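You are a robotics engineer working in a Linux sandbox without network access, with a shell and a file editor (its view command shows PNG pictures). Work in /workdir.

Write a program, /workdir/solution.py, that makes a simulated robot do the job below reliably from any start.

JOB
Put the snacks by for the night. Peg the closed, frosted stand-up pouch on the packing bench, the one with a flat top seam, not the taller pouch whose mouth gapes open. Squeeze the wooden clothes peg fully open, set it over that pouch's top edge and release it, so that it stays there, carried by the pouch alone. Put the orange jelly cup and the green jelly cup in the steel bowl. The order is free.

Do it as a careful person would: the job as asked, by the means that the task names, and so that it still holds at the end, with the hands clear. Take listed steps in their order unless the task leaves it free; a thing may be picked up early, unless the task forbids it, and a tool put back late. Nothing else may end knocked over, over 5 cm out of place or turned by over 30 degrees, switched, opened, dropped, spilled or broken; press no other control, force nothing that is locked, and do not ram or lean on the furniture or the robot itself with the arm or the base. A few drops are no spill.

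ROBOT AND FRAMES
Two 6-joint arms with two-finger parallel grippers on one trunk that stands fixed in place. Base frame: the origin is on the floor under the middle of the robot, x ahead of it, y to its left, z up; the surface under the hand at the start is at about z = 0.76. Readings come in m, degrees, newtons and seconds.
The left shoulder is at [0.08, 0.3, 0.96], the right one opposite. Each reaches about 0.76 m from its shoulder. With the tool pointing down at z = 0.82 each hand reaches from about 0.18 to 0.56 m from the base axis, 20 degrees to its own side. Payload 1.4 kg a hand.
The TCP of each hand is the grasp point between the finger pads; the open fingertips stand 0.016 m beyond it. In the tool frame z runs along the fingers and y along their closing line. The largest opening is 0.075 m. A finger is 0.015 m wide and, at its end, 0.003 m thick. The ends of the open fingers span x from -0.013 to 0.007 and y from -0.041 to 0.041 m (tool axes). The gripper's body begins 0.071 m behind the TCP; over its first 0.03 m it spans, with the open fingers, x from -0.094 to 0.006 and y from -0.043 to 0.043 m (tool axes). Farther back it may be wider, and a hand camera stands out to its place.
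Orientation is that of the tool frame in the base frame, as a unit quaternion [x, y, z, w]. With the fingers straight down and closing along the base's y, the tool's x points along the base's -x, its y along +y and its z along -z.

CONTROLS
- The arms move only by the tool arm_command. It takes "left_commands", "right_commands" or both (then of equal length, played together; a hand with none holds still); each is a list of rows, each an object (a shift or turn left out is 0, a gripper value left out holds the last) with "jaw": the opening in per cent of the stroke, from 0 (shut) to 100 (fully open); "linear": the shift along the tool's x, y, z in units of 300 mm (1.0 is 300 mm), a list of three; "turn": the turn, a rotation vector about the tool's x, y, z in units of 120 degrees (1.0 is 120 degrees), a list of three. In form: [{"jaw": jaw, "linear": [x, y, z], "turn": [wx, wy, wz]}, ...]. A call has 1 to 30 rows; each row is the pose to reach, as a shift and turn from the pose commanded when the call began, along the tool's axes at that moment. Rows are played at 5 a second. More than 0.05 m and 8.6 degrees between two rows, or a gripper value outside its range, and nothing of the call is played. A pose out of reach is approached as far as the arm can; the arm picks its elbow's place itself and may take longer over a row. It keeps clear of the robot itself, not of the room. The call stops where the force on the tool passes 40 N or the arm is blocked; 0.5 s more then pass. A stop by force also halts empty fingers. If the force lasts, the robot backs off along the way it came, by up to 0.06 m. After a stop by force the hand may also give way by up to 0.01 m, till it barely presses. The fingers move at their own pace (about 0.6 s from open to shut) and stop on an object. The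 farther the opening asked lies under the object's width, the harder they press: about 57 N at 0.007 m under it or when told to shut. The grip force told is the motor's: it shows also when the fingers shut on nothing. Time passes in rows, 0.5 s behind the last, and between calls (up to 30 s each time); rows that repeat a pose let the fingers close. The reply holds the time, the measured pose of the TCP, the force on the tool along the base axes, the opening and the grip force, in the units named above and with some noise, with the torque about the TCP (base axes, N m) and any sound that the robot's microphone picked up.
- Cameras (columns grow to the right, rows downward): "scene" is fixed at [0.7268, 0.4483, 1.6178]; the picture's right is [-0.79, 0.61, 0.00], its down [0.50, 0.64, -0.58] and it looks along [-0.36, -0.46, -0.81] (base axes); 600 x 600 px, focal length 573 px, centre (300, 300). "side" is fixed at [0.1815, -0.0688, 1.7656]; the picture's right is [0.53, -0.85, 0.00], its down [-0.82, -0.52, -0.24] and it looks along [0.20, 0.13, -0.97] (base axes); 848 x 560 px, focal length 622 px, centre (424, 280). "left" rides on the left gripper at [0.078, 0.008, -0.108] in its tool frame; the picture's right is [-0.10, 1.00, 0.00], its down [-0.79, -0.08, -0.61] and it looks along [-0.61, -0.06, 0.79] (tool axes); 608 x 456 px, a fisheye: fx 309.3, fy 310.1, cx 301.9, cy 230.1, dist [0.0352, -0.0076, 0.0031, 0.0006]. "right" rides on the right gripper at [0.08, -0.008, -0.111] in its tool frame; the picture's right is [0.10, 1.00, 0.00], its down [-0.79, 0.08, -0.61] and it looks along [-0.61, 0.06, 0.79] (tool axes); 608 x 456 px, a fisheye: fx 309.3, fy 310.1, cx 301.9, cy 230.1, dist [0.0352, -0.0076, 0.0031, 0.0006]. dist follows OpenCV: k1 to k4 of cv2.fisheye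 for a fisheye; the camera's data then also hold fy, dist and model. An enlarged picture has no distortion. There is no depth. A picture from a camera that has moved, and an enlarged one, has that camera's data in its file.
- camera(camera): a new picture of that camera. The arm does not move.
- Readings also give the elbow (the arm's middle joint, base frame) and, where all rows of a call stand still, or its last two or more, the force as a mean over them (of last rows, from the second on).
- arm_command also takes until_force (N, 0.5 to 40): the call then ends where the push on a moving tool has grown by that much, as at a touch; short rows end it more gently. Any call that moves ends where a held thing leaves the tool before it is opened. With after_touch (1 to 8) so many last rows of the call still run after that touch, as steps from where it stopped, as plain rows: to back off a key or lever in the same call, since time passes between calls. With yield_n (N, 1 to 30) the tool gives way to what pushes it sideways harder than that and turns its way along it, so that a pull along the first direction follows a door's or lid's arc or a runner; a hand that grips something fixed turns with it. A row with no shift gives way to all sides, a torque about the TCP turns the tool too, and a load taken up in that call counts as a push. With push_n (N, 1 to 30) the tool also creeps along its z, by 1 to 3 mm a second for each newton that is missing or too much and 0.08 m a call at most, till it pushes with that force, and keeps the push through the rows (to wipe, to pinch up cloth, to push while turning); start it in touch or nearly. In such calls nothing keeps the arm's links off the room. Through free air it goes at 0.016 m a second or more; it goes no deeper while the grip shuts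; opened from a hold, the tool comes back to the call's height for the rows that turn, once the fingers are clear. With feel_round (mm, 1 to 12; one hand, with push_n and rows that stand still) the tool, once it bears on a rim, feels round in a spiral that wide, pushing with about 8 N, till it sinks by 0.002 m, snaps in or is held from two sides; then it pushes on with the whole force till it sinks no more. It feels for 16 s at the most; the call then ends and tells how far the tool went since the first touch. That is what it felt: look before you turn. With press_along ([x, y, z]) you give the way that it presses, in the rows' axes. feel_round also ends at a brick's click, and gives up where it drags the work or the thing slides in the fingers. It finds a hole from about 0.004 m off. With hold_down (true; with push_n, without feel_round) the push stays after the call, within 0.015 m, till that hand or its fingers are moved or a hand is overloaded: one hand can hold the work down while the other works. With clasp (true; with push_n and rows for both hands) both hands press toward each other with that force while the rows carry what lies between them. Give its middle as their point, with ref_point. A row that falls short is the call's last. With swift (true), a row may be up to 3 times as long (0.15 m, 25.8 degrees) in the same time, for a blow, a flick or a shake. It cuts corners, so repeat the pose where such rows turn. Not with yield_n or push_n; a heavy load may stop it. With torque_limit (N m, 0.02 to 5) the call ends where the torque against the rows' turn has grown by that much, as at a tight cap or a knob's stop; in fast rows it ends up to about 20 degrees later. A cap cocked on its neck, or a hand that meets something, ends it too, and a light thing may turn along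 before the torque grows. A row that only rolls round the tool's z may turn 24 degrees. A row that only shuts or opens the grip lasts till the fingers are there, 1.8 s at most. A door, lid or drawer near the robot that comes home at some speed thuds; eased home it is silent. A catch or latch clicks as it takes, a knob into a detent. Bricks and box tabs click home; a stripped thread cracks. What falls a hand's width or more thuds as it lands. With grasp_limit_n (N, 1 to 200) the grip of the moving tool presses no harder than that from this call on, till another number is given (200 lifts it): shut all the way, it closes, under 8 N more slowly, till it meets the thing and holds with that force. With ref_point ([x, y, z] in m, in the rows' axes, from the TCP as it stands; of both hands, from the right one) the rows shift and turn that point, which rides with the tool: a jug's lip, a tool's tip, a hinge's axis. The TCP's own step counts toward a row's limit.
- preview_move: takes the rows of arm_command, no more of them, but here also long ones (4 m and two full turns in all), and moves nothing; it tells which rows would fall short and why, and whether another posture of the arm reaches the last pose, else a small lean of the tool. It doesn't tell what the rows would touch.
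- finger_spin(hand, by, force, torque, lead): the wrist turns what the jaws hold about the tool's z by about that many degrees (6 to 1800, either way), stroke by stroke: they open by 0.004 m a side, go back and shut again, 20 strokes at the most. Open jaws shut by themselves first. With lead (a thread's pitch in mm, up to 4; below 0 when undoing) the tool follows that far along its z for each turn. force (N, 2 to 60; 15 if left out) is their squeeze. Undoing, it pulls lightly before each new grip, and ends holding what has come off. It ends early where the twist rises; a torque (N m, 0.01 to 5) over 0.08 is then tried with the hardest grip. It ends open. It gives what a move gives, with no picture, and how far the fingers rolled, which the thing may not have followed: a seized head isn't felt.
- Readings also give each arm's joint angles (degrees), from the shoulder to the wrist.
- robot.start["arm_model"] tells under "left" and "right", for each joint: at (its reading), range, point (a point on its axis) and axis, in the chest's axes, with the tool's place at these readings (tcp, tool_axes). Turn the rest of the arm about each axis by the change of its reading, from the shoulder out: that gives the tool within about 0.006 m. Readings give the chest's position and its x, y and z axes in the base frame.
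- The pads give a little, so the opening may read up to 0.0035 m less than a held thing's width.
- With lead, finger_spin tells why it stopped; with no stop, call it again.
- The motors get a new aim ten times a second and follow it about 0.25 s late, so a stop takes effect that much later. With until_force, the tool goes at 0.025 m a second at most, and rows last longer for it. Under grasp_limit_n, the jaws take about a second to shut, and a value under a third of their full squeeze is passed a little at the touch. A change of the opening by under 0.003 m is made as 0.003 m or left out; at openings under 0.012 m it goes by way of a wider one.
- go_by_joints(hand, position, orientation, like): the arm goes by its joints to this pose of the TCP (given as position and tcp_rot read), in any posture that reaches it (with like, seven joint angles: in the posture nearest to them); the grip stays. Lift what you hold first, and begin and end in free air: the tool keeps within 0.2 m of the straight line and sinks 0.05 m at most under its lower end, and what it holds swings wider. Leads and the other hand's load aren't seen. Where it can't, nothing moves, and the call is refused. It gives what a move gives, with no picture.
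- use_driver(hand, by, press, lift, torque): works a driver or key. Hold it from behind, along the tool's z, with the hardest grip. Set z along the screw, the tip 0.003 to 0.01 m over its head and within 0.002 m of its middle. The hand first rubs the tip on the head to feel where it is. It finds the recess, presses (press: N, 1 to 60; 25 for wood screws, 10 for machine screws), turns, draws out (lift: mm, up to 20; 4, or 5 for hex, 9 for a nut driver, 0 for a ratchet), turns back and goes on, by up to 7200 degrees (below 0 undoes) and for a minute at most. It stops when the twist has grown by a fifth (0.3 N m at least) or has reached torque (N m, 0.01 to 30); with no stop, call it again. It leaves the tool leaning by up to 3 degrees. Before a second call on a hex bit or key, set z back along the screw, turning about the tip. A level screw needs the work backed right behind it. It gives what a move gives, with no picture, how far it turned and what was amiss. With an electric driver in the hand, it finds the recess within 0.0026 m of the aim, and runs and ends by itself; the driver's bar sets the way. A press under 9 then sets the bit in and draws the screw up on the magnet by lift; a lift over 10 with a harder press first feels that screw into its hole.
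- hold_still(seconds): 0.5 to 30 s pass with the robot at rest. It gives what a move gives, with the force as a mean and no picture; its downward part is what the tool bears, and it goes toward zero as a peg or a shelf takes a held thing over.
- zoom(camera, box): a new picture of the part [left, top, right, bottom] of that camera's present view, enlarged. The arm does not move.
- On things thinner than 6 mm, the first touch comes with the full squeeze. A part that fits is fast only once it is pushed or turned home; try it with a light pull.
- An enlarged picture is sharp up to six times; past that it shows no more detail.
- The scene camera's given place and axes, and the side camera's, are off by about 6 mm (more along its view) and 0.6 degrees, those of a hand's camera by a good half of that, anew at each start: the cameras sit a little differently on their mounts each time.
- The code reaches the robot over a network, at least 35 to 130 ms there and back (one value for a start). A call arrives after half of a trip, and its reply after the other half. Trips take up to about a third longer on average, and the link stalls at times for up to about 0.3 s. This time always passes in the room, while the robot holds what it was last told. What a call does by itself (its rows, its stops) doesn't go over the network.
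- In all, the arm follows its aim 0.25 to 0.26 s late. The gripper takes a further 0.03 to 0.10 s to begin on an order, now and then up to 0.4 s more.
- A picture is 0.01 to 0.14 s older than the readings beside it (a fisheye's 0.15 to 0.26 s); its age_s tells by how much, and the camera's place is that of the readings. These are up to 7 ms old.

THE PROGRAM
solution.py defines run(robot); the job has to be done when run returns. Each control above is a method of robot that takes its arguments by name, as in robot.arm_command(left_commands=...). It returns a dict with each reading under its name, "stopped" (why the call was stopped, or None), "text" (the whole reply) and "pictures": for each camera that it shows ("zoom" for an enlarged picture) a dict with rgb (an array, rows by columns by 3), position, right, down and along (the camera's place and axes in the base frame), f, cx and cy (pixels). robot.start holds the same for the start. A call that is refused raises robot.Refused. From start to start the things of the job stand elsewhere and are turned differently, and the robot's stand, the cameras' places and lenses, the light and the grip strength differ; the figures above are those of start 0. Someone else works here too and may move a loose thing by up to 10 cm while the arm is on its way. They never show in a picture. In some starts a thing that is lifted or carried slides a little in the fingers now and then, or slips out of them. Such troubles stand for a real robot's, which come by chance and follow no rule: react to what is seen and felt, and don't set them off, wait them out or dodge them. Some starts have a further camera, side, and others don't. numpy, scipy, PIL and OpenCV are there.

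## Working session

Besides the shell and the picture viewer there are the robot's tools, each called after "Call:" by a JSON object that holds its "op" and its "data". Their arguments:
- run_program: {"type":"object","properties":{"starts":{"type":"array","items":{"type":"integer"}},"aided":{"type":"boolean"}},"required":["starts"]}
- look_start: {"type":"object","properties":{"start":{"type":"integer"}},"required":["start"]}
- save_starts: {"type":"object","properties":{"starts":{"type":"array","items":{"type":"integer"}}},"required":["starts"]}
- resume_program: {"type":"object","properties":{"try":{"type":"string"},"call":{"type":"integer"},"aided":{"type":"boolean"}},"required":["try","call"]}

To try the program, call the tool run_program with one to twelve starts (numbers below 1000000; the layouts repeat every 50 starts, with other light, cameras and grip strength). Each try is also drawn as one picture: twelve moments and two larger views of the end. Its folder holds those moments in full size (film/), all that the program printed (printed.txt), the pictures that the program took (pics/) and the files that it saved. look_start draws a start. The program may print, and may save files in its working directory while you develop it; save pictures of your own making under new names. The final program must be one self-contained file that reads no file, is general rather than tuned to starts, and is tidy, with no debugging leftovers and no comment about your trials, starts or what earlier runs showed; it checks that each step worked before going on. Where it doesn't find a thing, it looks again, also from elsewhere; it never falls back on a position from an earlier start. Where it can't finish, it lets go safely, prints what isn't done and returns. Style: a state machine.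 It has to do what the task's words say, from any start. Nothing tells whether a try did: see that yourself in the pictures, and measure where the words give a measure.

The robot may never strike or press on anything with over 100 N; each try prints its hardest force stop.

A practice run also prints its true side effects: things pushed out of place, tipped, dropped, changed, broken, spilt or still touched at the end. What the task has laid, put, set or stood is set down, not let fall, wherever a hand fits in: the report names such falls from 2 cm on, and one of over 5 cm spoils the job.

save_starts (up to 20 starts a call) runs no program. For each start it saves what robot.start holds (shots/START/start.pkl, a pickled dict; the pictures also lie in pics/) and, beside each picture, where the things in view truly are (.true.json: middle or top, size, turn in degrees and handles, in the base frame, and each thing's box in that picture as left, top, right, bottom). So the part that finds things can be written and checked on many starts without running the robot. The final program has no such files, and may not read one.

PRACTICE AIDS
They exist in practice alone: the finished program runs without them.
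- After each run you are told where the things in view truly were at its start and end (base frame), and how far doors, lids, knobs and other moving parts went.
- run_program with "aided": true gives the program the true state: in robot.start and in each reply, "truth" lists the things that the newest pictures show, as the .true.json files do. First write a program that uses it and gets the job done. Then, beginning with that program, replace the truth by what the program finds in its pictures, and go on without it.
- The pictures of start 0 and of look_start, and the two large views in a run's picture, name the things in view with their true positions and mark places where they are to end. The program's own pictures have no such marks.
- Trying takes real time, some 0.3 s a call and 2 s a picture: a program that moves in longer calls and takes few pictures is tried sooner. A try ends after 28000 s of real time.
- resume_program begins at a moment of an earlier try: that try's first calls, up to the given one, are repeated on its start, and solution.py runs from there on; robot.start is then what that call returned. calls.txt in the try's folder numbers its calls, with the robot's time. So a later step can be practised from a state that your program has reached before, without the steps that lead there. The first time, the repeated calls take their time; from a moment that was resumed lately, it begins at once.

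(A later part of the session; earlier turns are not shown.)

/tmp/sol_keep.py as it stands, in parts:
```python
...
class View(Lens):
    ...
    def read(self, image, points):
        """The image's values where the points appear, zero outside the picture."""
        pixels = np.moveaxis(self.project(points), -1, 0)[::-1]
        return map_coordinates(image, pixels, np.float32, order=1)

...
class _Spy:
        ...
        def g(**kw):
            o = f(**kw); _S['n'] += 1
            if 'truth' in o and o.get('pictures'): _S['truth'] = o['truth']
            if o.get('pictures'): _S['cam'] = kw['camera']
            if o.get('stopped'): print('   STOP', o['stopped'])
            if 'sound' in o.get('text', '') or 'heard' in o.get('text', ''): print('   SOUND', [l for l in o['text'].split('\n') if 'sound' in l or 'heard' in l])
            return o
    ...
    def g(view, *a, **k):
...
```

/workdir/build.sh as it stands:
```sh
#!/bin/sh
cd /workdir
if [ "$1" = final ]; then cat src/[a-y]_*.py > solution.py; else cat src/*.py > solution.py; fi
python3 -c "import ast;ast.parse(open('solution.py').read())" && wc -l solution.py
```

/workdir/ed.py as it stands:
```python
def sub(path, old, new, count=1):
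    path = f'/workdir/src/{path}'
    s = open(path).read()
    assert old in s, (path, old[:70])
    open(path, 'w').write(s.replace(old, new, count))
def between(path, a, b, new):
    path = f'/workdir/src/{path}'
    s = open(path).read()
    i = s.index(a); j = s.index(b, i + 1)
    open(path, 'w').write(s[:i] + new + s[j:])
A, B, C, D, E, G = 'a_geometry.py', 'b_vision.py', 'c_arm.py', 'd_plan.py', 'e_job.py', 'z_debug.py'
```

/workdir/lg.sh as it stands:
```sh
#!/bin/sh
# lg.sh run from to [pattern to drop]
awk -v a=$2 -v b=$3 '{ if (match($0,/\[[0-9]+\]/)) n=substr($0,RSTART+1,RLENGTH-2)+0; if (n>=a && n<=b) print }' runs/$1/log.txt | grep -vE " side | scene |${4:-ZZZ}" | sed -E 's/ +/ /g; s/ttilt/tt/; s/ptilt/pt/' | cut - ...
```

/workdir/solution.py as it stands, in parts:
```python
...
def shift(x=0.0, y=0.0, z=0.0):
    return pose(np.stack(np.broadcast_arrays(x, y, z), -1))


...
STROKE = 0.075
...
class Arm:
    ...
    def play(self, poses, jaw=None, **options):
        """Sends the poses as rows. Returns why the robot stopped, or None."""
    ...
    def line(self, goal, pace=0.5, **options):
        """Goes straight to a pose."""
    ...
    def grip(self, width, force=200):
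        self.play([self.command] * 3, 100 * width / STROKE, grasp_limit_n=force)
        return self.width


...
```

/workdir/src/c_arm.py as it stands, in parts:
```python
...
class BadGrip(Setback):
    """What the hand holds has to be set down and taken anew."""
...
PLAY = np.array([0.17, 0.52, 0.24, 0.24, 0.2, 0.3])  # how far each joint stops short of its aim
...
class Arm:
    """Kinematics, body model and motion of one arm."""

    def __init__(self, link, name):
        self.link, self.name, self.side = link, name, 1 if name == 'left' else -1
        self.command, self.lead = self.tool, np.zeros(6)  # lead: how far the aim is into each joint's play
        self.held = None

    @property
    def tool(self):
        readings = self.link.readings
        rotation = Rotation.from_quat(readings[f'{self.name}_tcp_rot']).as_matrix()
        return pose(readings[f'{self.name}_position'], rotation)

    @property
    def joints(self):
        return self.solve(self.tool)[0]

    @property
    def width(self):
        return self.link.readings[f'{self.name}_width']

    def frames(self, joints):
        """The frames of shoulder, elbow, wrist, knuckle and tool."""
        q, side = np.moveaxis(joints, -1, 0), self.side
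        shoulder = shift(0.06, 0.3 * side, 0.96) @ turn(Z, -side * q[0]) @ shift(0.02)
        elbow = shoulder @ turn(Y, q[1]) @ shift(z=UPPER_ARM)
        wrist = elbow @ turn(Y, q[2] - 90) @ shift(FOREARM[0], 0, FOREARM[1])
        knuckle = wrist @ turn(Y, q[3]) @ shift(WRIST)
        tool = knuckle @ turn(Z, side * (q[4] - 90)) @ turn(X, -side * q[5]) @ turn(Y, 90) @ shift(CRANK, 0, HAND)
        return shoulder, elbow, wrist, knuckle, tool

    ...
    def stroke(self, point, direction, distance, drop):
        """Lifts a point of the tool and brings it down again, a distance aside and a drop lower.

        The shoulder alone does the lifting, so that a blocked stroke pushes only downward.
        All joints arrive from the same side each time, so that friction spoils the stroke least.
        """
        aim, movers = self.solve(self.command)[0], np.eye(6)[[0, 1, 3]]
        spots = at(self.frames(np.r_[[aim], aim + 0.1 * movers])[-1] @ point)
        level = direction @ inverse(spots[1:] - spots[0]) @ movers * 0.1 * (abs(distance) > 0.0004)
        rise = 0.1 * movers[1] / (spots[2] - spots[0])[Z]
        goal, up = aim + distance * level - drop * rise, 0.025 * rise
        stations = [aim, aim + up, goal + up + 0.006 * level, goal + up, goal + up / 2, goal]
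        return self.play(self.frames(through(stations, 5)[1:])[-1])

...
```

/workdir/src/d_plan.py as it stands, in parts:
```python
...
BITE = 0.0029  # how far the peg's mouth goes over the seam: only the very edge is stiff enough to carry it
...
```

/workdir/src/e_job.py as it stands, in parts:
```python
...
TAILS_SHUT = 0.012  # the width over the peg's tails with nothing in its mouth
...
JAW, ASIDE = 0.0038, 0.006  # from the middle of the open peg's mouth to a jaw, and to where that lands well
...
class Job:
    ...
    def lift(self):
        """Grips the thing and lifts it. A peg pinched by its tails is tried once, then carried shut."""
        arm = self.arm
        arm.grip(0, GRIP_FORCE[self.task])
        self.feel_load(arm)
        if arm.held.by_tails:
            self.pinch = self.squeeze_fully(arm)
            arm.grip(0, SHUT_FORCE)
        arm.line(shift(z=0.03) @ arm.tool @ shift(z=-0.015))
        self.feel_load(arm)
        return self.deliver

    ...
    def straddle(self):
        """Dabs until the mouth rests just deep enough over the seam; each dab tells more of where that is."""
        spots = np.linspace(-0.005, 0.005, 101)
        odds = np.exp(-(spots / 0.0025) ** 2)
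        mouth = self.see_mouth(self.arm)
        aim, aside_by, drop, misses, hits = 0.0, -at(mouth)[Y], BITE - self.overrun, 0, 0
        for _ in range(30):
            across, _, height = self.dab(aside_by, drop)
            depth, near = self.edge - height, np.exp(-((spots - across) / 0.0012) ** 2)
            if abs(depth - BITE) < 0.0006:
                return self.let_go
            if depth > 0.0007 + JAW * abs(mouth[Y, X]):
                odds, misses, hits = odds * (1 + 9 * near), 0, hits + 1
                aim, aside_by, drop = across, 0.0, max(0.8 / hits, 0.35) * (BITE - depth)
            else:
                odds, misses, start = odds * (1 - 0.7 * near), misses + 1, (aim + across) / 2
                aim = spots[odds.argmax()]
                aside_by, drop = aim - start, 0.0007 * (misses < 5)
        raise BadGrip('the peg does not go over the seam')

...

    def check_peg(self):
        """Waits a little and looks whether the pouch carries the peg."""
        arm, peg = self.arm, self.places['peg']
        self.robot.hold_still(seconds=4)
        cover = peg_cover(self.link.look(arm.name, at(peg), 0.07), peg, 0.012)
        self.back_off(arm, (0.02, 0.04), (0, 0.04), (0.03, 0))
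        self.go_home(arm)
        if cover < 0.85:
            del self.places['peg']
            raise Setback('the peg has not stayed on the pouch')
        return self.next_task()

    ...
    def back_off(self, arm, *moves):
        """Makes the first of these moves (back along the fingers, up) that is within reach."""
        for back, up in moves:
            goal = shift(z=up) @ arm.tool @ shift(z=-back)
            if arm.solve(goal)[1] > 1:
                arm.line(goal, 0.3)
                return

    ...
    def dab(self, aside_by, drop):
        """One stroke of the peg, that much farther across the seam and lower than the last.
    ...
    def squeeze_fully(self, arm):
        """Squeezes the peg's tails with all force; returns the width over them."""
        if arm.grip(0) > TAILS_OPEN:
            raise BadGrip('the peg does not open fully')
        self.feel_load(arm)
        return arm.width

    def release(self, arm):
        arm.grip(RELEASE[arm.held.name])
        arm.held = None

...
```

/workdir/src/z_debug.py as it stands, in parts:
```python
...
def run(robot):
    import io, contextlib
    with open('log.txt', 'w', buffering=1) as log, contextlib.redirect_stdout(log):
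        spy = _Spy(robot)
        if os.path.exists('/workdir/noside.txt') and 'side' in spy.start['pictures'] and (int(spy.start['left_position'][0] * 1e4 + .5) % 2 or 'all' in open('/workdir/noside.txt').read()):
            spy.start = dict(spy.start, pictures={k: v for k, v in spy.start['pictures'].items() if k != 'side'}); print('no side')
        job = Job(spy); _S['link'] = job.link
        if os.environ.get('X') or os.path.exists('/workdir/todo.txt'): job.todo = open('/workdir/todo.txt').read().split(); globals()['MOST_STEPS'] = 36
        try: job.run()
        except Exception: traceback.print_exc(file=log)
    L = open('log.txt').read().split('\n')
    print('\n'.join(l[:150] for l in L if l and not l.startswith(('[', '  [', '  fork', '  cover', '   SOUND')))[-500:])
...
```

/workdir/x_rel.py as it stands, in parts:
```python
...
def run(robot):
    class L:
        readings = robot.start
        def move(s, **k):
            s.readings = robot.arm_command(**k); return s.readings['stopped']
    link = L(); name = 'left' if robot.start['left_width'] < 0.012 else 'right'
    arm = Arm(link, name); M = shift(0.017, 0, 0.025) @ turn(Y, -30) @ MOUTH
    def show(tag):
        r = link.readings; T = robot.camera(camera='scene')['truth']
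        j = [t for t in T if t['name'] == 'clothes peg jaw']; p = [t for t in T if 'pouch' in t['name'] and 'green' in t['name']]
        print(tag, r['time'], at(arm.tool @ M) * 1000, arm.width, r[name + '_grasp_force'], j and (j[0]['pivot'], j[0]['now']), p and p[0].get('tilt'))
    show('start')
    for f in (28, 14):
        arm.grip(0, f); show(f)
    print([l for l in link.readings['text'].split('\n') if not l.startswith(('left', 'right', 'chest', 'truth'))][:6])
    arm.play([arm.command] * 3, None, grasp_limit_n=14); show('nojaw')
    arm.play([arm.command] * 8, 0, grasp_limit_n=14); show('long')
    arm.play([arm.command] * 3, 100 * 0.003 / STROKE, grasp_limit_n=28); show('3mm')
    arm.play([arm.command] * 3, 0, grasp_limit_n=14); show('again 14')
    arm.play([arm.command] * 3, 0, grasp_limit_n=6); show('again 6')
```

```bash
cd /workdir && for f in runs/0[4-7]*/log.txt; do awk -v f=$(basename $(dirname $f)) '/grip .*\(0,\)|grip .*\(0, 200\)/{a=$(NF-1)" "$NF} /LET_GO/{l=1;o=""} l&&/grip .*\(0, (28|14|6)\)/{o=o" | "$(NF-1)" "$NF; if ($0 ~ /\(0, 6\)/){print f, a, o; l=0}}' $f; done 2>/dev/null | tail -30; grep -h "grip .*(0, 3)" runs/07*/log.txt | awk '{print $(NF-1), $NF}' | tr '\n' ';'
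```

```text
052_start0 0.0095 F=57.0  | 0.0092 F=16.7 | 0.0095 F=7.9
053_start0 0.0077 F=57.1  | 0.0085 F=15.9 | 0.011 F=8.7
053_start14 0.009 F=53.6  | 0.0097 F=18.1 | 0.0101 F=7.3
053_start2 0.0081 F=55.3  | 0.0049 F=17.0 | 0.0055 F=8.1
053_start5 0.0094 F=54.0  | 0.0101 F=17.2 | 0.0113 F=7.9
059_start16 0.0079 F=53.1  | 0.0078 F=28.4 | 0.0081 F=17.4 | 0.0096 F=6.5
067_start0 0.0073 F=56.5  | 0.0075 F=30.5 | 0.008 F=14.0 | 0.0095 F=7.8
068_start4 0.0078 F=50.8  | 0.0076 F=27.2 | 0.0078 F=16.2 | 0.0095 F=7.0
069_start13 0.0078 F=50.0  | 0.0081 F=32.0 | 0.0092 F=16.7 | 0.01 F=8.7
069_start7 0.0081 F=54.8  | 0.0077 F=28.6 | 0.0077 F=17.2 | 0.0099 F=8.4
070_start1 0.0076 F=53.8  | 0.008 F=28.1 | 0.008 F=17.9 | 0.0099 F=7.0
070_start19 0.0078 F=50.0  | 0.0072 F=31.0 | 0.0074 F=16.5 | 0.0108 F=8.2
070_start3 0.008 F=52.4  | 0.0085 F=27.8 | 0.0095 F=18.1 | 0.01 F=7.9
071_start19 0.0082 F=50.0  | 0.008 F=31.1 | 0.0086 F=17.2 | 0.0093 F=9.6
071_start2 0.0074 F=54.9  | 0.0074 F=29.1 | 0.0075 F=17.6 | 0.0094 F=7.6
071_start5 0.0074 F=53.7  | 0.007 F=28.5 | 0.0074 F=17.1 | 0.0094 F=9.5
075_start15 0.0075 F=56.6  | 0.0077 F=30.0 | 0.0083 F=15.8 | 0.0088 F=8.5
075_start6 0.0065 F=53.9  | 0.007 F=28.3 | 0.007 F=16.8 | 0.0096 F=7.6
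075_start8 0.0072 F=57.3  | 0.0074 F=30.6 | 0.0082 F=15.2 | 0.0089 F=10.0
075_start9 0.0076 F=56.6  | 0.008 F=30.3 | 0.0088 F=16.5 | 0.0102 F=7.3
079_start14 0.0076 F=46.8  | 0.0072 F=45.9 | 0.0072 F=45.9 | 0.0072 F=45.7
079_start15 0.0077 F=49.9  | 0.0079 F=29.5 | 0.0088 F=16.3 | 0.0095 F=10.0
0.0114 F=7.2;0.0117 F=6.7;0.0112 F=7.7;0.0114 F=6.6;0.0115 F=7.2;0.0114 F=6.4;0.0116 F=5.7;0.0118 F=6.4;0.0116 F=6.0;0.0116 F=6.5;
```

```bash
cd /workdir && python3 - <<'E'
s=open('x_rel.py').read()
s=s[:s.index("    show('start')")]+'''    show('start')
    arm.line(shift(z=0.02) @ arm.tool); show('up')
    for f in (200, 40, 20, 10, 3, 1):
        arm.grip(0, f); show(f)
    arm.line(shift(z=0.005) @ arm.tool, jaw=0, grasp_limit_n=14); show('moving')
    for w in (0.001, 0.002, 0.0032, 0.004, 0.005, 0.006):
        arm.grip(w, 200); show(f'w{w}')
    arm.grip(0, 200); show('full')
    arm.grip(0, 14); show(14)
'''
open('x_rel.py','w').write(s)
E
(cat src/a_*.py src/c_*.py; cat x_rel.py) > solution.py
```

```text
(no output)
```

Call:
{"op": "resume_program", "data": {"try": "079_start14", "call": 138, "aided": true}}

```text
start 14: the program crashed; ended at 285 s after 15 calls; force stops 0; side effects: peg is still touched; peg jaw is still touched; picture: runs/081_start14/film.png
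truly, at the start (base frame, m): clothes peg jaw middle [0.397, -0.072, 0.769], turned to -0.0 degrees (shut 0.0, open 12.0); clothes peg middle [0.394, -0.076, 0.763], turned 53.0 degrees; green wafer roll pouch middle [0.611, 0.064, 0.84], turned 107.0 degrees; jelly cup middle [0.508, 0.112, 0.771], turned -174.0 degrees; steel mixing bowl middle [0.722, -0.194, 0.805], turned 145.0 degrees; jelly cup middle [0.481, -0.185, 0.771], turned -108.0 degrees; sealer timer dial middle [0.611, -0.415, 0.791], turned to 0.0 degrees (shut 0.0, open 240.0); memo pad middle [0.629, 0.28, 0.764], turned -110.0 degrees; clear wrapper middle [0.671, 0.311, 0.76], its own corners [[0.638, 0.349, 0.76], [0.63, 0.28, 0.76], [0.705, 0.272, 0.76], [0.712, 0.341, 0.76]], 100% lying open; sealer arm middle [0.763, -0.42, 0.902], turned to -0.0 degrees (shut 0.0, open 20.0); heat sealer middle [0.78, -0.42, 0.809], turned -90.0 degrees; tea carton flap middle [0.777, 0.162, 0.768], turned to 52.0 degrees (shut 0.0, open 88.0)
truly, at the end (base frame, m): clothes peg jaw middle [0.59, 0.105, 0.962], turned to 12.0 degrees (shut 0.0, open 12.0); clothes peg middle [0.597, 0.107, 0.967], turned 87.0 degrees; green wafer roll pouch middle [0.611, 0.065, 0.84], turned 108.0 degrees; jelly cup middle [0.508, 0.112, 0.771], turned -174.0 degrees; steel mixing bowl middle [0.722, -0.194, 0.805], turned 145.0 degrees; jelly cup middle [0.481, -0.185, 0.771], turned -108.0 degrees; memo pad middle [0.629, 0.28, 0.764], turned -110.0 degrees; tea carton flap middle [0.777, 0.162, 0.768], turned to 52.0 degrees (shut 0.0, open 88.0); clear wrapper middle [0.671, 0.311, 0.76], its own corners [[0.638, 0.349, 0.76], [0.63, 0.28, 0.76], [0.705, 0.272, 0.76], [0.712, 0.341, 0.76]], 100% lying open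; tea carton middle [0.843, 0.167, 0.772], turned 94.0 degrees; foil tea packet middle [0.845, 0.167, 0.77], turned 94.0 degrees; sealer timer dial middle [0.611, -0.415, 0.791], turned to 0.0 degrees (shut 0.0, open 240.0); vanilla sachet middle [0.947, 0.164, 0.764], turned -108.0 degrees; sealer arm middle [0.763, -0.42, 0.902], turned to -0.0 degrees (shut 0.0, open 20.0)
truly, parts that move: clothes peg jaw turns from 0 (shut) to 12 (open) degrees: -0 at the start, -0 to 12 on the way, 12 at the end; sealer timer dial turns from 0 (shut) to 240 (open) degrees: 0 at the start, 0 to 0 on the way, 0 at the end; sealer arm turns from 0 (shut) to 20 (open) degrees: -0 at the start, -0 to -0 on the way, -0 at the end; tea carton flap turns from 0 (shut) to 88 (open) degrees: 52 at the start, 52 to 52 on the way, 52 at the end
start 276.4 [586.3 111.  926.8] 0.0072 45.8 ([0.594, 0.106, 0.953], 12.0) 0
up 277.6 [587.2 110.7 940.9] 0.0072 45.3 ([0.594, 0.106, 0.967], 12.0) 0
200 278.9 [587.2 110.7 941. ] 0.0072 45.7 ([0.594, 0.106, 0.967], 12.0) 0
40 280.2 [587.2 110.6 941.1] 0.0072 45.5 ([0.594, 0.106, 0.967], 12.0) 0
20 281.4 [587.4 110.6 941.1] 0.0072 45.3 ([0.594, 0.106, 0.967], 12.0) 0
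10 282.7 [587.4 110.6 941.1] 0.0072 45.9 ([0.594, 0.106, 0.967], 12.0) 0
3 284.0 [587.4 110.6 941.2] 0.0072 45.7 ([0.594, 0.106, 0.967], 12.0) 0
1 285.3 [587.5 110.6 941.2] 0.0072 45.6 ([0.594, 0.106, 0.967], 12.0) 0
Traceback (most recent call last):
  File "solution.py", line 379, in run
    arm.line(shift(z=0.005) @ arm.tool, jaw=0, grasp_limit_n=14); show('moving')
    ~~~~~~~~^^^^^^^^^^^^^^^^^^^^^^^^^^^^^^^^^^^^^^^^^^^^^^^^^^^^
  File "solution.py", line 281, in line
    raise Setback(f'the {self.name} arm cannot reach')
<run_path>.Setback: the left arm cannot reach
```

```bash
cd /workdir && sed -i "s/for f in (200, 40, 20, 10, 3, 1):/for f in (200,):/; /'moving'/d" x_rel.py && (cat src/a_*.py src/c_*.py; cat x_rel.py) > solution.py
```

```text
(no output)
```

Call:
{"op": "resume_program", "data": {"try": "079_start14", "call": 138, "aided": true}}

```text
start 14: the program ran to its end; ended at 289 s after 21 calls; force stops 0; side effects: peg is still touched; peg jaw is still touched; picture: runs/082_start14/film.png
truly, at the start (base frame, m): clothes peg jaw middle [0.397, -0.072, 0.769], turned to -0.0 degrees (shut 0.0, open 12.0); clothes peg middle [0.394, -0.076, 0.763], turned 53.0 degrees; green wafer roll pouch middle [0.611, 0.064, 0.84], turned 107.0 degrees; jelly cup middle [0.508, 0.112, 0.771], turned -174.0 degrees; steel mixing bowl middle [0.722, -0.194, 0.805], turned 145.0 degrees; jelly cup middle [0.481, -0.185, 0.771], turned -108.0 degrees; sealer timer dial middle [0.611, -0.415, 0.791], turned to 0.0 degrees (shut 0.0, open 240.0); memo pad middle [0.629, 0.28, 0.764], turned -110.0 degrees; clear wrapper middle [0.671, 0.311, 0.76], its own corners [[0.638, 0.349, 0.76], [0.63, 0.28, 0.76], [0.705, 0.272, 0.76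], [0.712, 0.341, 0.76]], 100% lying open; sealer arm middle [0.763, -0.42, 0.902], turned to -0.0 degrees (shut 0.0, open 20.0); heat sealer middle [0.78, -0.42, 0.809], turned -90.0 degrees; tea carton flap middle [0.777, 0.162, 0.768], turned to 52.0 degrees (shut 0.0, open 88.0)
truly, at the end (base frame, m): clothes peg jaw middle [0.59, 0.105, 0.963], turned to 12.0 degrees (shut 0.0, open 12.0); clothes peg middle [0.597, 0.107, 0.968], turned 86.0 degrees; green wafer roll pouch middle [0.611, 0.065, 0.84], turned 108.0 degrees; jelly cup middle [0.508, 0.112, 0.771], turned -174.0 degrees; steel mixing bowl middle [0.722, -0.194, 0.805], turned 145.0 degrees; jelly cup middle [0.481, -0.185, 0.771], turned -108.0 degrees; memo pad middle [0.629, 0.28, 0.764], turned -110.0 degrees; tea carton flap middle [0.777, 0.162, 0.768], turned to 52.0 degrees (shut 0.0, open 88.0); clear wrapper middle [0.671, 0.311, 0.76], its own corners [[0.638, 0.349, 0.76], [0.63, 0.28, 0.76], [0.705, 0.272, 0.76], [0.712, 0.341, 0.76]], 100% lying open; tea carton middle [0.843, 0.167, 0.772], turned 94.0 degrees; foil tea packet middle [0.845, 0.167, 0.77], turned 94.0 degrees; sealer timer dial middle [0.611, -0.415, 0.791], turned to 0.0 degrees (shut 0.0, open 240.0); vanilla sachet middle [0.947, 0.164, 0.764], turned -108.0 degrees; sealer arm middle [0.763, -0.42, 0.902], turned to -0.0 degrees (shut 0.0, open 20.0)
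truly, parts that move: clothes peg jaw turns from 0 (shut) to 12 (open) degrees: -0 at the start, -0 to 12 on the way, 12 at the end; sealer timer dial turns from 0 (shut) to 240 (open) degrees: 0 at the start, 0 to 0 on the way, 0 at the end; sealer arm turns from 0 (shut) to 20 (open) degrees: -0 at the start, -0 to -0 on the way, -0 at the end; tea carton flap turns from 0 (shut) to 88 (open) degrees: 52 at the start, 52 to 52 on the way, 52 at the end
start 276.4 [586.3 111.  926.8] 0.0072 45.8 ([0.594, 0.106, 0.953], 12.0) 0
up 277.7 [586.9 111.2 942.1] 0.0072 45.3 ([0.594, 0.106, 0.967], 12.0) 0
200 278.9 [586.7 111.  941.8] 0.0072 45.7 ([0.594, 0.106, 0.967], 12.0) 0
w0.001 280.2 [586.7 111.  941.8] 0.0072 45.3 ([0.594, 0.106, 0.967], 12.0) 0
w0.002 281.5 [586.8 111.  941.9] 0.0072 45.7 ([0.594, 0.106, 0.967], 12.0) 0
w0.0032 282.7 [586.9 110.9 941.9] 0.0072 45.4 ([0.594, 0.106, 0.967], 12.0) 0
w0.004 284.0 [586.9 110.9 941.9] 0.0072 45.7 ([0.594, 0.106, 0.967], 12.0) 0
w0.005 285.3 [586.8 110.9 941.9] 0.0072 45.5 ([0.594, 0.106, 0.967], 12.0) 0
w0.006 286.6 [586.9 110.9 941.9] 0.0072 45.2 ([0.594, 0.106, 0.967], 12.0) 0
full 287.8 [586.9 110.9 941.9] 0.0072 45.3 ([0.594, 0.106, 0.968], 12.0) 0
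14 289.1 [586.9 110.9 941.9] 0.0072 45.4 ([0.594, 0.106, 0.968], 12.0) 0
```

```bash
cd /workdir && for r in 075_start6 075_start8 075_start9 075_start15 079_start15 079_start19 079_start14; do echo $r $(grep -E "grip (left|right) \(0," runs/$r/log.txt | grep -v "(0, 18)" | sed -E 's/.*grip (l|r)[a-z]+ \(0,( [0-9]+)?\) -> /\1\2 /; s/0\.0//; s/$/;/'); done; grep -h "" runs/079_start14/calls.txt | sed -n '69,77p'
```

```text
075_start6 l 200 088 F=53.6; l 200 081 F=54.2; l 081 F=53.8; l 3 117 F=6.7; l 065 F=53.9; l 28 07 F=28.3; l 14 07 F=16.8; l 6 096 F=7.6;
075_start8 l 200 09 F=57.0; r 200 09 F=57.6; l 200 073 F=57.0; l 073 F=56.9; l 3 112 F=7.7; l 072 F=57.3; l 28 074 F=30.6; l 14 082 F=15.2; l 6 089 F=10.0;
075_start9 l 200 09 F=56.9; l 200 078 F=56.7; l 078 F=57.4; l 3 114 F=6.6; l 076 F=56.6; l 28 08 F=30.3; l 14 088 F=16.5; l 6 102 F=7.3;
075_start15 l 200 088 F=56.7; l 200 077 F=56.6; l 077 F=57.2; l 3 114 F=7.2; l 075 F=56.6; l 28 077 F=30.0; l 14 083 F=15.8; l 6 088 F=8.5;
079_start15 l 200 092 F=57.2; l 200 077 F=57.0; l 077 F=57.2; l 3 114 F=6.4; l 077 F=49.9; l 28 079 F=29.5; l 14 088 F=16.3; l 6 095 F=10.0;
079_start19 l 200 087 F=49.9; l 200 108 F=49.9; l 200 078 F=49.5; l 078 F=50.4; l 3 116 F=5.7; l 200 074 F=50.1; l 074 F=49.5; l 3 118 F=6.4; l 200 074 F=50.3; l 074 F=49.6; l 3 116 F=6.0; l 074 F=49.8; l 3 116 F=6.5;
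079_start14 r 200 086 F=54.2; l 200 079 F=53.9; l 079 F=53.5; l 3 115 F=7.2; l 076 F=46.8; l 28 072 F=45.9; l 14 072 F=45.9; l 6 072 F=45.7;
69 86.5 s zoom
70 89.5 s arm_command
71 90.7 s arm_command
72 91.9 s arm_command
73 93.5 s arm_command
74 100.3 s arm_command
75 101.9 s arm_command
76 103.1 s arm_command
77 103.1 s zoom
```

```bash
cd /workdir && sed -i "s/for w in (0.001, .*):/for w in (0.0065, 0.007, 0.0076, 0.0082, 0.009, 0.0103):/" x_rel.py && (cat src/a_*.py src/c_*.py; cat x_rel.py) > solution.py
```

```text
(no output)
```

Call:
{"op": "resume_program", "data": {"try": "079_start14", "call": 138, "aided": true}}

```text
start 14: the program ran to its end; ended at 291 s after 21 calls; force stops 0; side effects: none; picture: runs/083_start14/film.png
truly, at the start (base frame, m): clothes peg jaw middle [0.397, -0.072, 0.769], turned to -0.0 degrees (shut 0.0, open 12.0); clothes peg middle [0.394, -0.076, 0.763], turned 53.0 degrees; green wafer roll pouch middle [0.611, 0.064, 0.84], turned 107.0 degrees; jelly cup middle [0.508, 0.112, 0.771], turned -174.0 degrees; steel mixing bowl middle [0.722, -0.194, 0.805], turned 145.0 degrees; jelly cup middle [0.481, -0.185, 0.771], turned -108.0 degrees; sealer timer dial middle [0.611, -0.415, 0.791], turned to 0.0 degrees (shut 0.0, open 240.0); memo pad middle [0.629, 0.28, 0.764], turned -110.0 degrees; clear wrapper middle [0.671, 0.311, 0.76], its own corners [[0.638, 0.349, 0.76], [0.63, 0.28, 0.76], [0.705, 0.272, 0.76], [0.712, 0.341, 0.76]], 100% lying open; sealer arm middle [0.763, -0.42, 0.902], turned to -0.0 degrees (shut 0.0, open 20.0); heat sealer middle [0.78, -0.42, 0.809], turned -90.0 degrees; tea carton flap middle [0.777, 0.162, 0.768], turned to 52.0 degrees (shut 0.0,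 open 88.0)
truly, at the end (base frame, m): clothes peg jaw middle [0.407, 0.067, 0.765], turned to -0.0 degrees (shut 0.0, open 12.0); clothes peg middle [0.401, 0.072, 0.765], turned 14.0 degrees; green wafer roll pouch middle [0.611, 0.065, 0.84]; jelly cup middle [0.508, 0.112, 0.771], turned -174.0 degrees; steel mixing bowl middle [0.722, -0.194, 0.805], turned 145.0 degrees; jelly cup middle [0.481, -0.185, 0.771], turned -108.0 degrees; memo pad middle [0.629, 0.28, 0.764], turned -110.0 degrees; tea carton flap middle [0.777, 0.162, 0.768], turned to 52.0 degrees (shut 0.0, open 88.0); clear wrapper middle [0.671, 0.311, 0.76], its own corners [[0.638, 0.349, 0.76], [0.63, 0.28, 0.76], [0.705, 0.272, 0.76], [0.712, 0.341, 0.76]], 100% lying open; tea carton middle [0.843, 0.167, 0.772], turned 94.0 degrees; foil tea packet middle [0.845, 0.167, 0.77], turned 94.0 degrees; sealer timer dial middle [0.611, -0.415, 0.791], turned to 0.0 degrees (shut 0.0, open 240.0); vanilla sachet middle [0.947, 0.164, 0.764], turned -108.0 degrees; sealer arm middle [0.763, -0.42, 0.902], turned to -0.0 degrees (shut 0.0, open 20.0)
truly, parts that move: clothes peg jaw turns from 0 (shut) to 12 (open) degrees: -0 at the start, -0 to 12 on the way, -0 at the end; sealer timer dial turns from 0 (shut) to 240 (open) degrees: 0 at the start, 0 to 0 on the way, 0 at the end; sealer arm turns from 0 (shut) to 20 (open) degrees: -0 at the start, -0 to -0 on the way, -0 at the end; tea carton flap turns from 0 (shut) to 88 (open) degrees: 52 at the start, 52 to 52 on the way, 52 at the end
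start 276.4 [586.3 111.  926.8] 0.0072 45.8 ([0.594, 0.106, 0.953], 12.0) 0
up 277.7 [586.9 111.2 942.1] 0.0072 45.3 ([0.594, 0.106, 0.967], 12.0) 0
200 278.9 [586.7 111.  941.8] 0.0072 45.7 ([0.594, 0.106, 0.967], 12.0) 0
w0.0065 280.2 [586.7 111.  941.8] 0.0072 45.3 ([0.594, 0.106, 0.967], 12.0) 0
w0.007 281.5 [586.8 111.  941.9] 0.0072 45.7 ([0.594, 0.106, 0.967], 12.0) 0
w0.0076 283.5 [586.4 110.1 936. ] 0.0086 10.6 ([0.593, 0.105, 0.957], 7.2) 1
w0.0082 284.8 [586.3 110.3 935.7] 0.0086 10.8 ([0.593, 0.105, 0.957], 7.2) 1
w0.009 286.5 [585.  109.9 934.7] 0.009 0.0 ([0.401, 0.069, 0.765], -0.0) None
w0.0103 287.8 [585.  109.9 934.8] 0.009 0.0 ([0.401, 0.069, 0.765], -0.0) None
full 289.3 [585.1 109.8 935. ] 0.0 40.1 ([0.401, 0.069, 0.765], -0.0) None
14 290.6 [585.1 109.8 935.1] 0.0 40.7 ([0.401, 0.069, 0.765], -0.0) None
```

```bash
cd /workdir && python3 - <<'E'
s=open('x_rel.py').read()
s=s[:s.index("    show('start')")]+'''    def g(f, n=3):
        arm.play([arm.command] * n, 0, grasp_limit_n=f); return f"{f}:{arm.width * 1000:.1f}/{link.readings[name + '_grasp_force']}"
    for X in (40, 45, 50, 40, 45, 50, 60, 60, 200, 200, 200, 200, 200):
        print(g(X), g(X), g(28), g(3))
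'''
open('x_rel.py','w').write(s)
E
(cat src/a_*.py src/c_*.py; cat x_rel.py) > solution.py
```

```text
(no output)
```

Call:
{"op": "resume_program", "data": {"try": "079_start14", "call": 75, "aided": true}}

```text
start 14: the program ran to its end; ended at 164 s after 52 calls; force stops 0; side effects: peg is still touched; peg jaw is still touched; picture: runs/084_start14/film.png
truly, at the start (base frame, m): clothes peg jaw middle [0.397, -0.072, 0.769], turned to -0.0 degrees (shut 0.0, open 12.0); clothes peg middle [0.394, -0.076, 0.763], turned 53.0 degrees; green wafer roll pouch middle [0.611, 0.064, 0.84], turned 107.0 degrees; jelly cup middle [0.508, 0.112, 0.771], turned -174.0 degrees; steel mixing bowl middle [0.722, -0.194, 0.805], turned 145.0 degrees; jelly cup middle [0.481, -0.185, 0.771], turned -108.0 degrees; sealer timer dial middle [0.611, -0.415, 0.791], turned to 0.0 degrees (shut 0.0, open 240.0); memo pad middle [0.629, 0.28, 0.764], turned -110.0 degrees; clear wrapper middle [0.671, 0.311, 0.76], its own corners [[0.638, 0.349, 0.76], [0.63, 0.28, 0.76], [0.705, 0.272, 0.76], [0.712, 0.341, 0.76]], 100% lying open; sealer arm middle [0.763, -0.42, 0.902], turned to -0.0 degrees (shut 0.0, open 20.0); heat sealer middle [0.78, -0.42, 0.809], turned -90.0 degrees; tea carton flap middle [0.777, 0.162, 0.768], turned to 52.0 degrees (shut 0.0, open 88.0)
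truly, at the end (base frame, m): clothes peg jaw middle [0.576, 0.127, 0.979], turned to 12.0 degrees (shut 0.0, open 12.0); clothes peg middle [0.582, 0.129, 0.984], turned 27.0 degrees; green wafer roll pouch middle [0.611, 0.064, 0.84], turned 107.0 degrees; jelly cup middle [0.508, 0.112, 0.771], turned -174.0 degrees; steel mixing bowl middle [0.722, -0.194, 0.805], turned 145.0 degrees; jelly cup middle [0.481, -0.185, 0.771], turned -108.0 degrees; memo pad middle [0.629, 0.28, 0.764], turned -110.0 degrees; tea carton flap middle [0.777, 0.162, 0.768], turned to 52.0 degrees (shut 0.0, open 88.0); clear wrapper middle [0.671, 0.311, 0.76], its own corners [[0.638, 0.349, 0.76], [0.63, 0.28, 0.76], [0.705, 0.272, 0.76], [0.712, 0.341, 0.76]], 100% lying open; tea carton middle [0.843, 0.167, 0.772], turned 94.0 degrees; foil tea packet middle [0.845, 0.167, 0.77], turned 94.0 degrees; sealer timer dial middle [0.611, -0.415, 0.791], turned to 0.0 degrees (shut 0.0, open 240.0); sealer arm middle [0.763, -0.42, 0.902], turned to -0.0 degrees (shut 0.0, open 20.0); vanilla sachet middle [0.947, 0.164, 0.764], turned -108.0 degrees
truly, parts that move: clothes peg jaw turns from 0 (shut) to 12 (open) degrees: -0 at the start, -0 to 12 on the way, 12 at the end; sealer timer dial turns from 0 (shut) to 240 (open) degrees: 0 at the start, 0 to 0 on the way, 0 at the end; sealer arm turns from 0 (shut) to 20 (open) degrees: -0 at the start, -0 to -0 on the way, -0 at the end; tea carton flap turns from 0 (shut) to 88 (open) degrees: 52 at the start, 52 to 52 on the way, 52 at the end
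40:7.9/28.7 40:7.9/28.6 28:7.9/28.5 3:11.5/6.5
45:6.8/54.3 45:6.8/54.6 28:7.6/29.2 3:11.5/6.7
50:6.8/54.0 50:6.8/53.9 28:7.6/29.6 3:11.5/7.0
40:7.6/28.3 40:7.6/28.0 28:7.6/27.8 3:11.5/7.2
45:7.2/43.2 45:7.2/43.2 28:7.2/43.6 3:7.2/43.2
50:7.2/43.3 50:7.2/43.7 28:7.2/43.6 3:7.2/43.8
60:7.2/43.0 60:7.2/43.5 28:7.2/43.7 3:7.2/43.0
60:7.2/43.8 60:7.2/42.8 28:7.2/43.0 3:7.2/43.3
200:7.2/43.0 200:7.2/43.4 28:7.2/42.8 3:7.2/43.3
200:7.2/43.3 200:7.2/43.3 28:7.2/43.7 3:7.2/43.5
200:7.2/43.4 200:7.2/43.1 28:7.2/43.2 3:7.2/43.5
200:7.2/43.9 200:7.2/44.2 28:7.2/43.7 3:7.2/43.4
200:7.2/43.1 200:7.2/42.9 28:7.2/43.2 3:7.2/42.8
```

```bash
cd /workdir && python3 - <<'E'
s=open('x_rel.py').read()
s=s[:s.index("    for X in")]+'''    def w(x):
        arm.play([arm.command] * 3, 100 * x / STROKE, grasp_limit_n=200); return f"w{x * 1000:.1f}:{arm.width * 1000:.1f}/{link.readings[name + '_grasp_force']}"
    def ease():
        o = g(28)
        if link.readings[name + '_grasp_force'] > 36: o += ' STUCK ' + w(arm.width + 0.0033)
        return o
    for k in range(6): print('A', g(200), ease(), g(3))
    for k in range(6): print('B', g(28), g(200), ease(), g(3))
    g(200)
    for k in range(6): print('C', w(arm.width + 0.0033), g(200))
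    show('end')
'''
open('x_rel.py','w').write(s)
E
(cat src/a_*.py src/c_*.py; cat x_rel.py) > solution.py
```

```text
(no output)
```

Call:
{"op": "resume_program", "data": {"try": "079_start14", "call": 75, "aided": true}}

```text
start 14: the program ran to its end; ended at 168 s after 56 calls; force stops 0; side effects: none; picture: runs/085_start14/film.png
truly, at the start (base frame, m): clothes peg jaw middle [0.397, -0.072, 0.769], turned to -0.0 degrees (shut 0.0, open 12.0); clothes peg middle [0.394, -0.076, 0.763], turned 53.0 degrees; green wafer roll pouch middle [0.611, 0.064, 0.84], turned 107.0 degrees; jelly cup middle [0.508, 0.112, 0.771], turned -174.0 degrees; steel mixing bowl middle [0.722, -0.194, 0.805], turned 145.0 degrees; jelly cup middle [0.481, -0.185, 0.771], turned -108.0 degrees; sealer timer dial middle [0.611, -0.415, 0.791], turned to 0.0 degrees (shut 0.0, open 240.0); memo pad middle [0.629, 0.28, 0.764], turned -110.0 degrees; clear wrapper middle [0.671, 0.311, 0.76], its own corners [[0.638, 0.349, 0.76], [0.63, 0.28, 0.76], [0.705, 0.272, 0.76], [0.712, 0.341, 0.76]], 100% lying open; sealer arm middle [0.763, -0.42, 0.902], turned to -0.0 degrees (shut 0.0, open 20.0); heat sealer middle [0.78, -0.42, 0.809], turned -90.0 degrees; tea carton flap middle [0.777, 0.162, 0.768], turned to 52.0 degrees (shut 0.0, open 88.0)
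truly, at the end (base frame, m): clothes peg jaw middle [0.54, 0.091, 0.765], turned to -0.0 degrees (shut 0.0, open 12.0); clothes peg middle [0.541, 0.083, 0.765], turned 45.0 degrees; green wafer roll pouch middle [0.611, 0.064, 0.84]; jelly cup middle [0.508, 0.112, 0.771], turned -174.0 degrees; steel mixing bowl middle [0.722, -0.194, 0.805], turned 145.0 degrees; jelly cup middle [0.481, -0.185, 0.771], turned -108.0 degrees; memo pad middle [0.629, 0.28, 0.764], turned -110.0 degrees; tea carton flap middle [0.777, 0.162, 0.768], turned to 52.0 degrees (shut 0.0, open 88.0); clear wrapper middle [0.671, 0.311, 0.76], its own corners [[0.638, 0.349, 0.76], [0.63, 0.28, 0.76], [0.705, 0.272, 0.76], [0.712, 0.341, 0.76]], 100% lying open; tea carton middle [0.843, 0.167, 0.772], turned 94.0 degrees; foil tea packet middle [0.845, 0.167, 0.77], turned 94.0 degrees; sealer timer dial middle [0.611, -0.415, 0.791], turned to 0.0 degrees (shut 0.0, open 240.0); sealer arm middle [0.763, -0.42, 0.902], turned to -0.0 degrees (shut 0.0, open 20.0); vanilla sachet middle [0.947, 0.164, 0.764], turned -108.0 degrees
truly, parts that move: clothes peg jaw turns from 0 (shut) to 12 (open) degrees: -0 at the start, -0 to 12 on the way, -0 at the end; sealer timer dial turns from 0 (shut) to 240 (open) degrees: 0 at the start, 0 to 0 on the way, 0 at the end; sealer arm turns from 0 (shut) to 20 (open) degrees: -0 at the start, -0 to -0 on the way, -0 at the end; tea carton flap turns from 0 (shut) to 88 (open) degrees: 52 at the start, 52 to 52 on the way, 52 at the end
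A 200:7.6/46.8 28:7.9/28.1 3:11.5/6.4
A 200:6.8/53.8 28:7.6/29.9 3:11.5/7.5
A 200:6.8/53.8 28:7.6/29.5 3:11.5/7.0
A 200:6.8/53.7 28:7.6/29.5 3:11.5/6.7
A 200:6.8/54.4 28:7.6/29.4 3:11.5/7.3
A 200:6.8/54.7 28:7.6/29.2 3:11.5/7.1
B 28:7.6/25.4 200:6.8/53.9 28:7.6/29.3 3:11.5/6.6
B 28:7.6/26.4 200:6.8/54.0 28:7.6/30.4 3:11.5/6.7
B 28:7.6/26.4 200:6.8/53.8 28:7.6/29.5 3:11.5/6.9
B 28:7.6/26.1 200:6.8/54.0 28:7.6/29.1 3:11.5/6.8
B 28:7.6/25.9 200:6.8/54.5 28:7.6/29.1 3:11.5/6.7
B 28:7.6/25.6 200:6.8/54.1 28:7.6/29.6 3:11.5/6.8
C w10.1:10.1/0.1 200:0.0/41.5
C w3.3:4.0/0.0 200:0.0/41.2
C w3.3:4.0/0.0 200:0.0/41.7
C w3.3:4.0/0.0 200:0.0/41.6
C w3.3:4.0/0.1 200:0.0/41.6
C w3.3:4.0/0.1 200:0.0/41.2
end 168.4 [574.2 134.4 954.7] 0.0 41.2 ([0.539, 0.085, 0.765], -0.0) None
```

```bash
cd /workdir && for f in runs/0[4-7]*/log.txt; do awk -v f=$(basename $(dirname $f)) '/^\[[0-9]+\] t=/{s=$3" "$4} /grip .*\(0/{g=$4" "$5" "$(NF-1)" "$NF} /left the tool/{print f, s, g, "row", $5}' $f; done 2>/dev/null | tail -30; ./lg.sh 079_start19 185 190 "" 170
```

```text
053_start14 TAKE ['orange', (0, 18) 0.027 F=15.7 row 5
059_start4 RECOVER ['peg'] (0.03,) -> 0.03 F=0.1 row 7
059_start4 RECOVER ['peg'] (0.03,) -> 0.03 F=0.1 row stopped:
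059_start4 TAKE ['peg'] (0, 200) 0.0109 F=50.5 row 5
067_start13 SQUEEZE ['peg'] (0.03,) -> 0.0302 F=0.0 row 3
067_start4 PUT_IN_BOWL ['orange', (0, 18) 0.0269 F=15.3 row 8
067_start4 PUT_IN_BOWL ['orange', (0, 18) 0.0269 F=15.3 row stopped:
067_start4 HAND_OVER ['peg'] (0.026,) -> 0.026 F=0.1 row 3
067_start4 HAND_OVER ['peg'] (0,) -> 0.0078 F=50.8 row 1
069_start19 HOVER ['peg'] (0, 200) 0.0074 F=50.0 row 14
069_start19 HOVER ['peg'] (0, 200) 0.0074 F=50.0 row stopped:
069_start7 TAKE ['peg'] (0, 200) 0.0079 F=55.4 row 5
071_start6 HOVER ['peg'] (0, 200) 0.0083 F=53.6 row 13
071_start6 HOVER ['peg'] (0, 200) 0.0083 F=53.6 row stopped:
079_start19 LIFT ['peg'] (0, 3) 0.0116 F=5.7 row 5
079_start19 LIFT ['peg'] (0, 3) 0.0118 F=6.4 row 5
 [185] grip left (0, 200) -> 0.0074 F=50.3
 [186] grip left (0,) -> 0.0074 F=49.6
 [187] grip left (0, 3) -> 0.0116 F=6.0
 [188] line left left [-0.4 -1.8 -3.6 0.5 -0.3 -0.1] F=[-0.6, -1.1, -1.3] w=0.0118
[188] t=230.6 APPROACH ['peg'] left
[190] t=241.9 HOVER ['peg'] left
 SOUND ['heard: thud']
```

```bash
cd /workdir && grep -nE "onto_bench|choose_taker" runs/079_start19/log.txt | head -20; ./lg.sh 079_start19 58 72 "" 150 | head -8; cat t17.py | head -40
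```

```text
13:  [9] choose_taker left
28:  [19] onto_bench left -2.93
29:  [19] onto_bench left -2.07
30:  [19] onto_bench right -7.90
54:  [35] onto_bench left -3.96
69:  [50] choose_taker left
84:  [59] onto_bench left -0.45
85:  [59] onto_bench right -3.96
105:  [72] onto_bench left -1.05
119:  [85] choose_taker left
162:  [113] choose_taker left
192:  [133] choose_taker left
239:  [164] choose_taker left
369:  [236] onto_bench left -2.72
 [58] #36 left peg q=0.97 at [395.7 242.7 754.8] err [ 4.7 11.7 -13.2] yaw 178.7 tt 90 intool [ 1.2 19.7 133.7] up [ 2. -2. 57.2]
 [58] trim_cameras [ 3.6 -6.7 0. ]
 fork 0.011
 fork -0.011
 fork -0.933
 fork 0.933
[59] t=65.0 TAKE ['peg'] left
 [59] onto_bench left -0.45
from t12 import *
class R: Refused = KeyError
def wide(a, w): a.link.readings[a.name + '_width'] = w
for s in map(int, sys.argv[1:]):
    L, P = setup(s); t0 = time.time()
    J = Job.__new__(Job); J.plan, J.places, J.arms, J.steps = P, P.places, L.arms, 3
    o = f'{s:2}'
    for c in CUPS: del P.places[c]
    J.task = 'peg'; J.choose_taker(); o += f' {J.taker.name}'
    for k in range(4):
        a, t = J.choose_grasp()
        if t is None: o += ' NONE'; break
        g = between_pads(inverse(t) @ P.places['peg']); a.held = Held('peg', g); wide(a, 0.009); gm = J.direct_grasp(P.places['peg'])[1]; del P.places['peg']
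        if at(inverse(g) @ shift(z=0.011))[X] < -0.008:
            m, seat = P.onto_pouch(a, g)
            o += f' pinch {gm:.1f} grip {at(g) * 1000} pouch {m:.1f}' + (f' along {at(seat)[0] * 1000:.0f} tip {seat[Y, X] * 57:.0f}/{seat[X, X] * 57:.0f}' if seat is not None else ''); break
        m, t = J.relay_pose(a, g)
        if t is None: o += ' NOWHERE'; break
        P.places['peg'] = settle('peg', t @ g); q, sl = a.solve(t)
        o += f' tip({a.name[0]} {m:.1f} at {at(P.places["peg"])[:2] * 1000} sl {sl:.0f} cl {P.clearance(a, q, 0.02, ("bench", "peg")) * 1000:.0f} tz {t[2, 2]:.2f})'; a.held = None
    print(o, round(time.time() - t0, 1))
```

```bash
cd /workdir && cat > p1.py <<'E'
from ed import *
sub(C, "goal, up = aim + distance * level - drop * rise, 0.025 * rise", "goal, up = aim + distance * level - drop * rise + (PLAY - self.lead) * movers[1], 0.025 * rise")
sub(C, '''    def frames(self, joints):''', '''    @property
    def squeeze(self):
        return self.link.readings[f'{self.name}_grasp_force']

    def frames(self, joints):''')
between(E, "        for _ in range(30):\n            across, _, height", "    def check_peg", '''        for count in range(40):
            across, _, height = self.dab(aside_by, drop)
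            depth, near = self.edge - height, np.exp(-((spots - across) / 0.0012) ** 2)
            if abs(depth - BITE) < 0.0005 + 0.00001 * count:
                return self.let_go
            if depth > 0.0007 + JAW * abs(mouth[Y, X]):
                odds, misses, hits = odds * (1 + 9 * near), 0, hits + 1
                aim, aside_by, drop = across, 0.0, max(0.8 / hits, 0.3) * (BITE - depth)
            elif depth < -0.001:
                aside_by, drop, misses = (aim - across) / 2, 0.3 * (BITE - depth) * (misses < 4), misses + 1
            else:
                odds, start = odds * (1 - 0.7 * near), (aim + across) / 2
                aim = spots[odds.argmax()]
                aside_by, drop, misses = aim - start, 0.0007 * (misses < 4), misses + 1
        raise BadGrip('the peg does not go over the seam')

    def let_go(self):
        """Eases the squeeze until the peg's spring bears on the seam, then opens the fingers."""
        arm = self.arm
        empty = (2 * TAILS_SHUT + arm.width) / 3
        for force in EASING:
            if arm.grip(0, force) > empty:
                arm.grip(0)
                raise BadGrip("the seam is not between the peg's jaws")
            if arm.squeeze > force + 10:
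                raise BadGrip('the grip does not ease')
        self.places['peg'] = arm.tool @ arm.held.grip
        self.release(arm)
        arm.grip(0.045)
        self.back_off(arm, (0.03, 0), (0.02, 0.03))
        return self.check_peg

''')
sub(E, "        arm = self.arm\n        self.squeeze_fully(arm)\n", "        arm = self.arm\n        arm.grip(0, EASING[0])\n        self.squeeze_fully(arm)\n")
sub(E, "CREEP = ", "EASING = (28, 14, 6)  # the forces by which the squeeze is let off\nCREEP = ")
sub(G, "; globals()['MOST_STEPS'] = 36", "; globals()['MOST_STEPS'] = 60")
E
python3 p1.py && ./build.sh
```

```text
1724 solution.py
```

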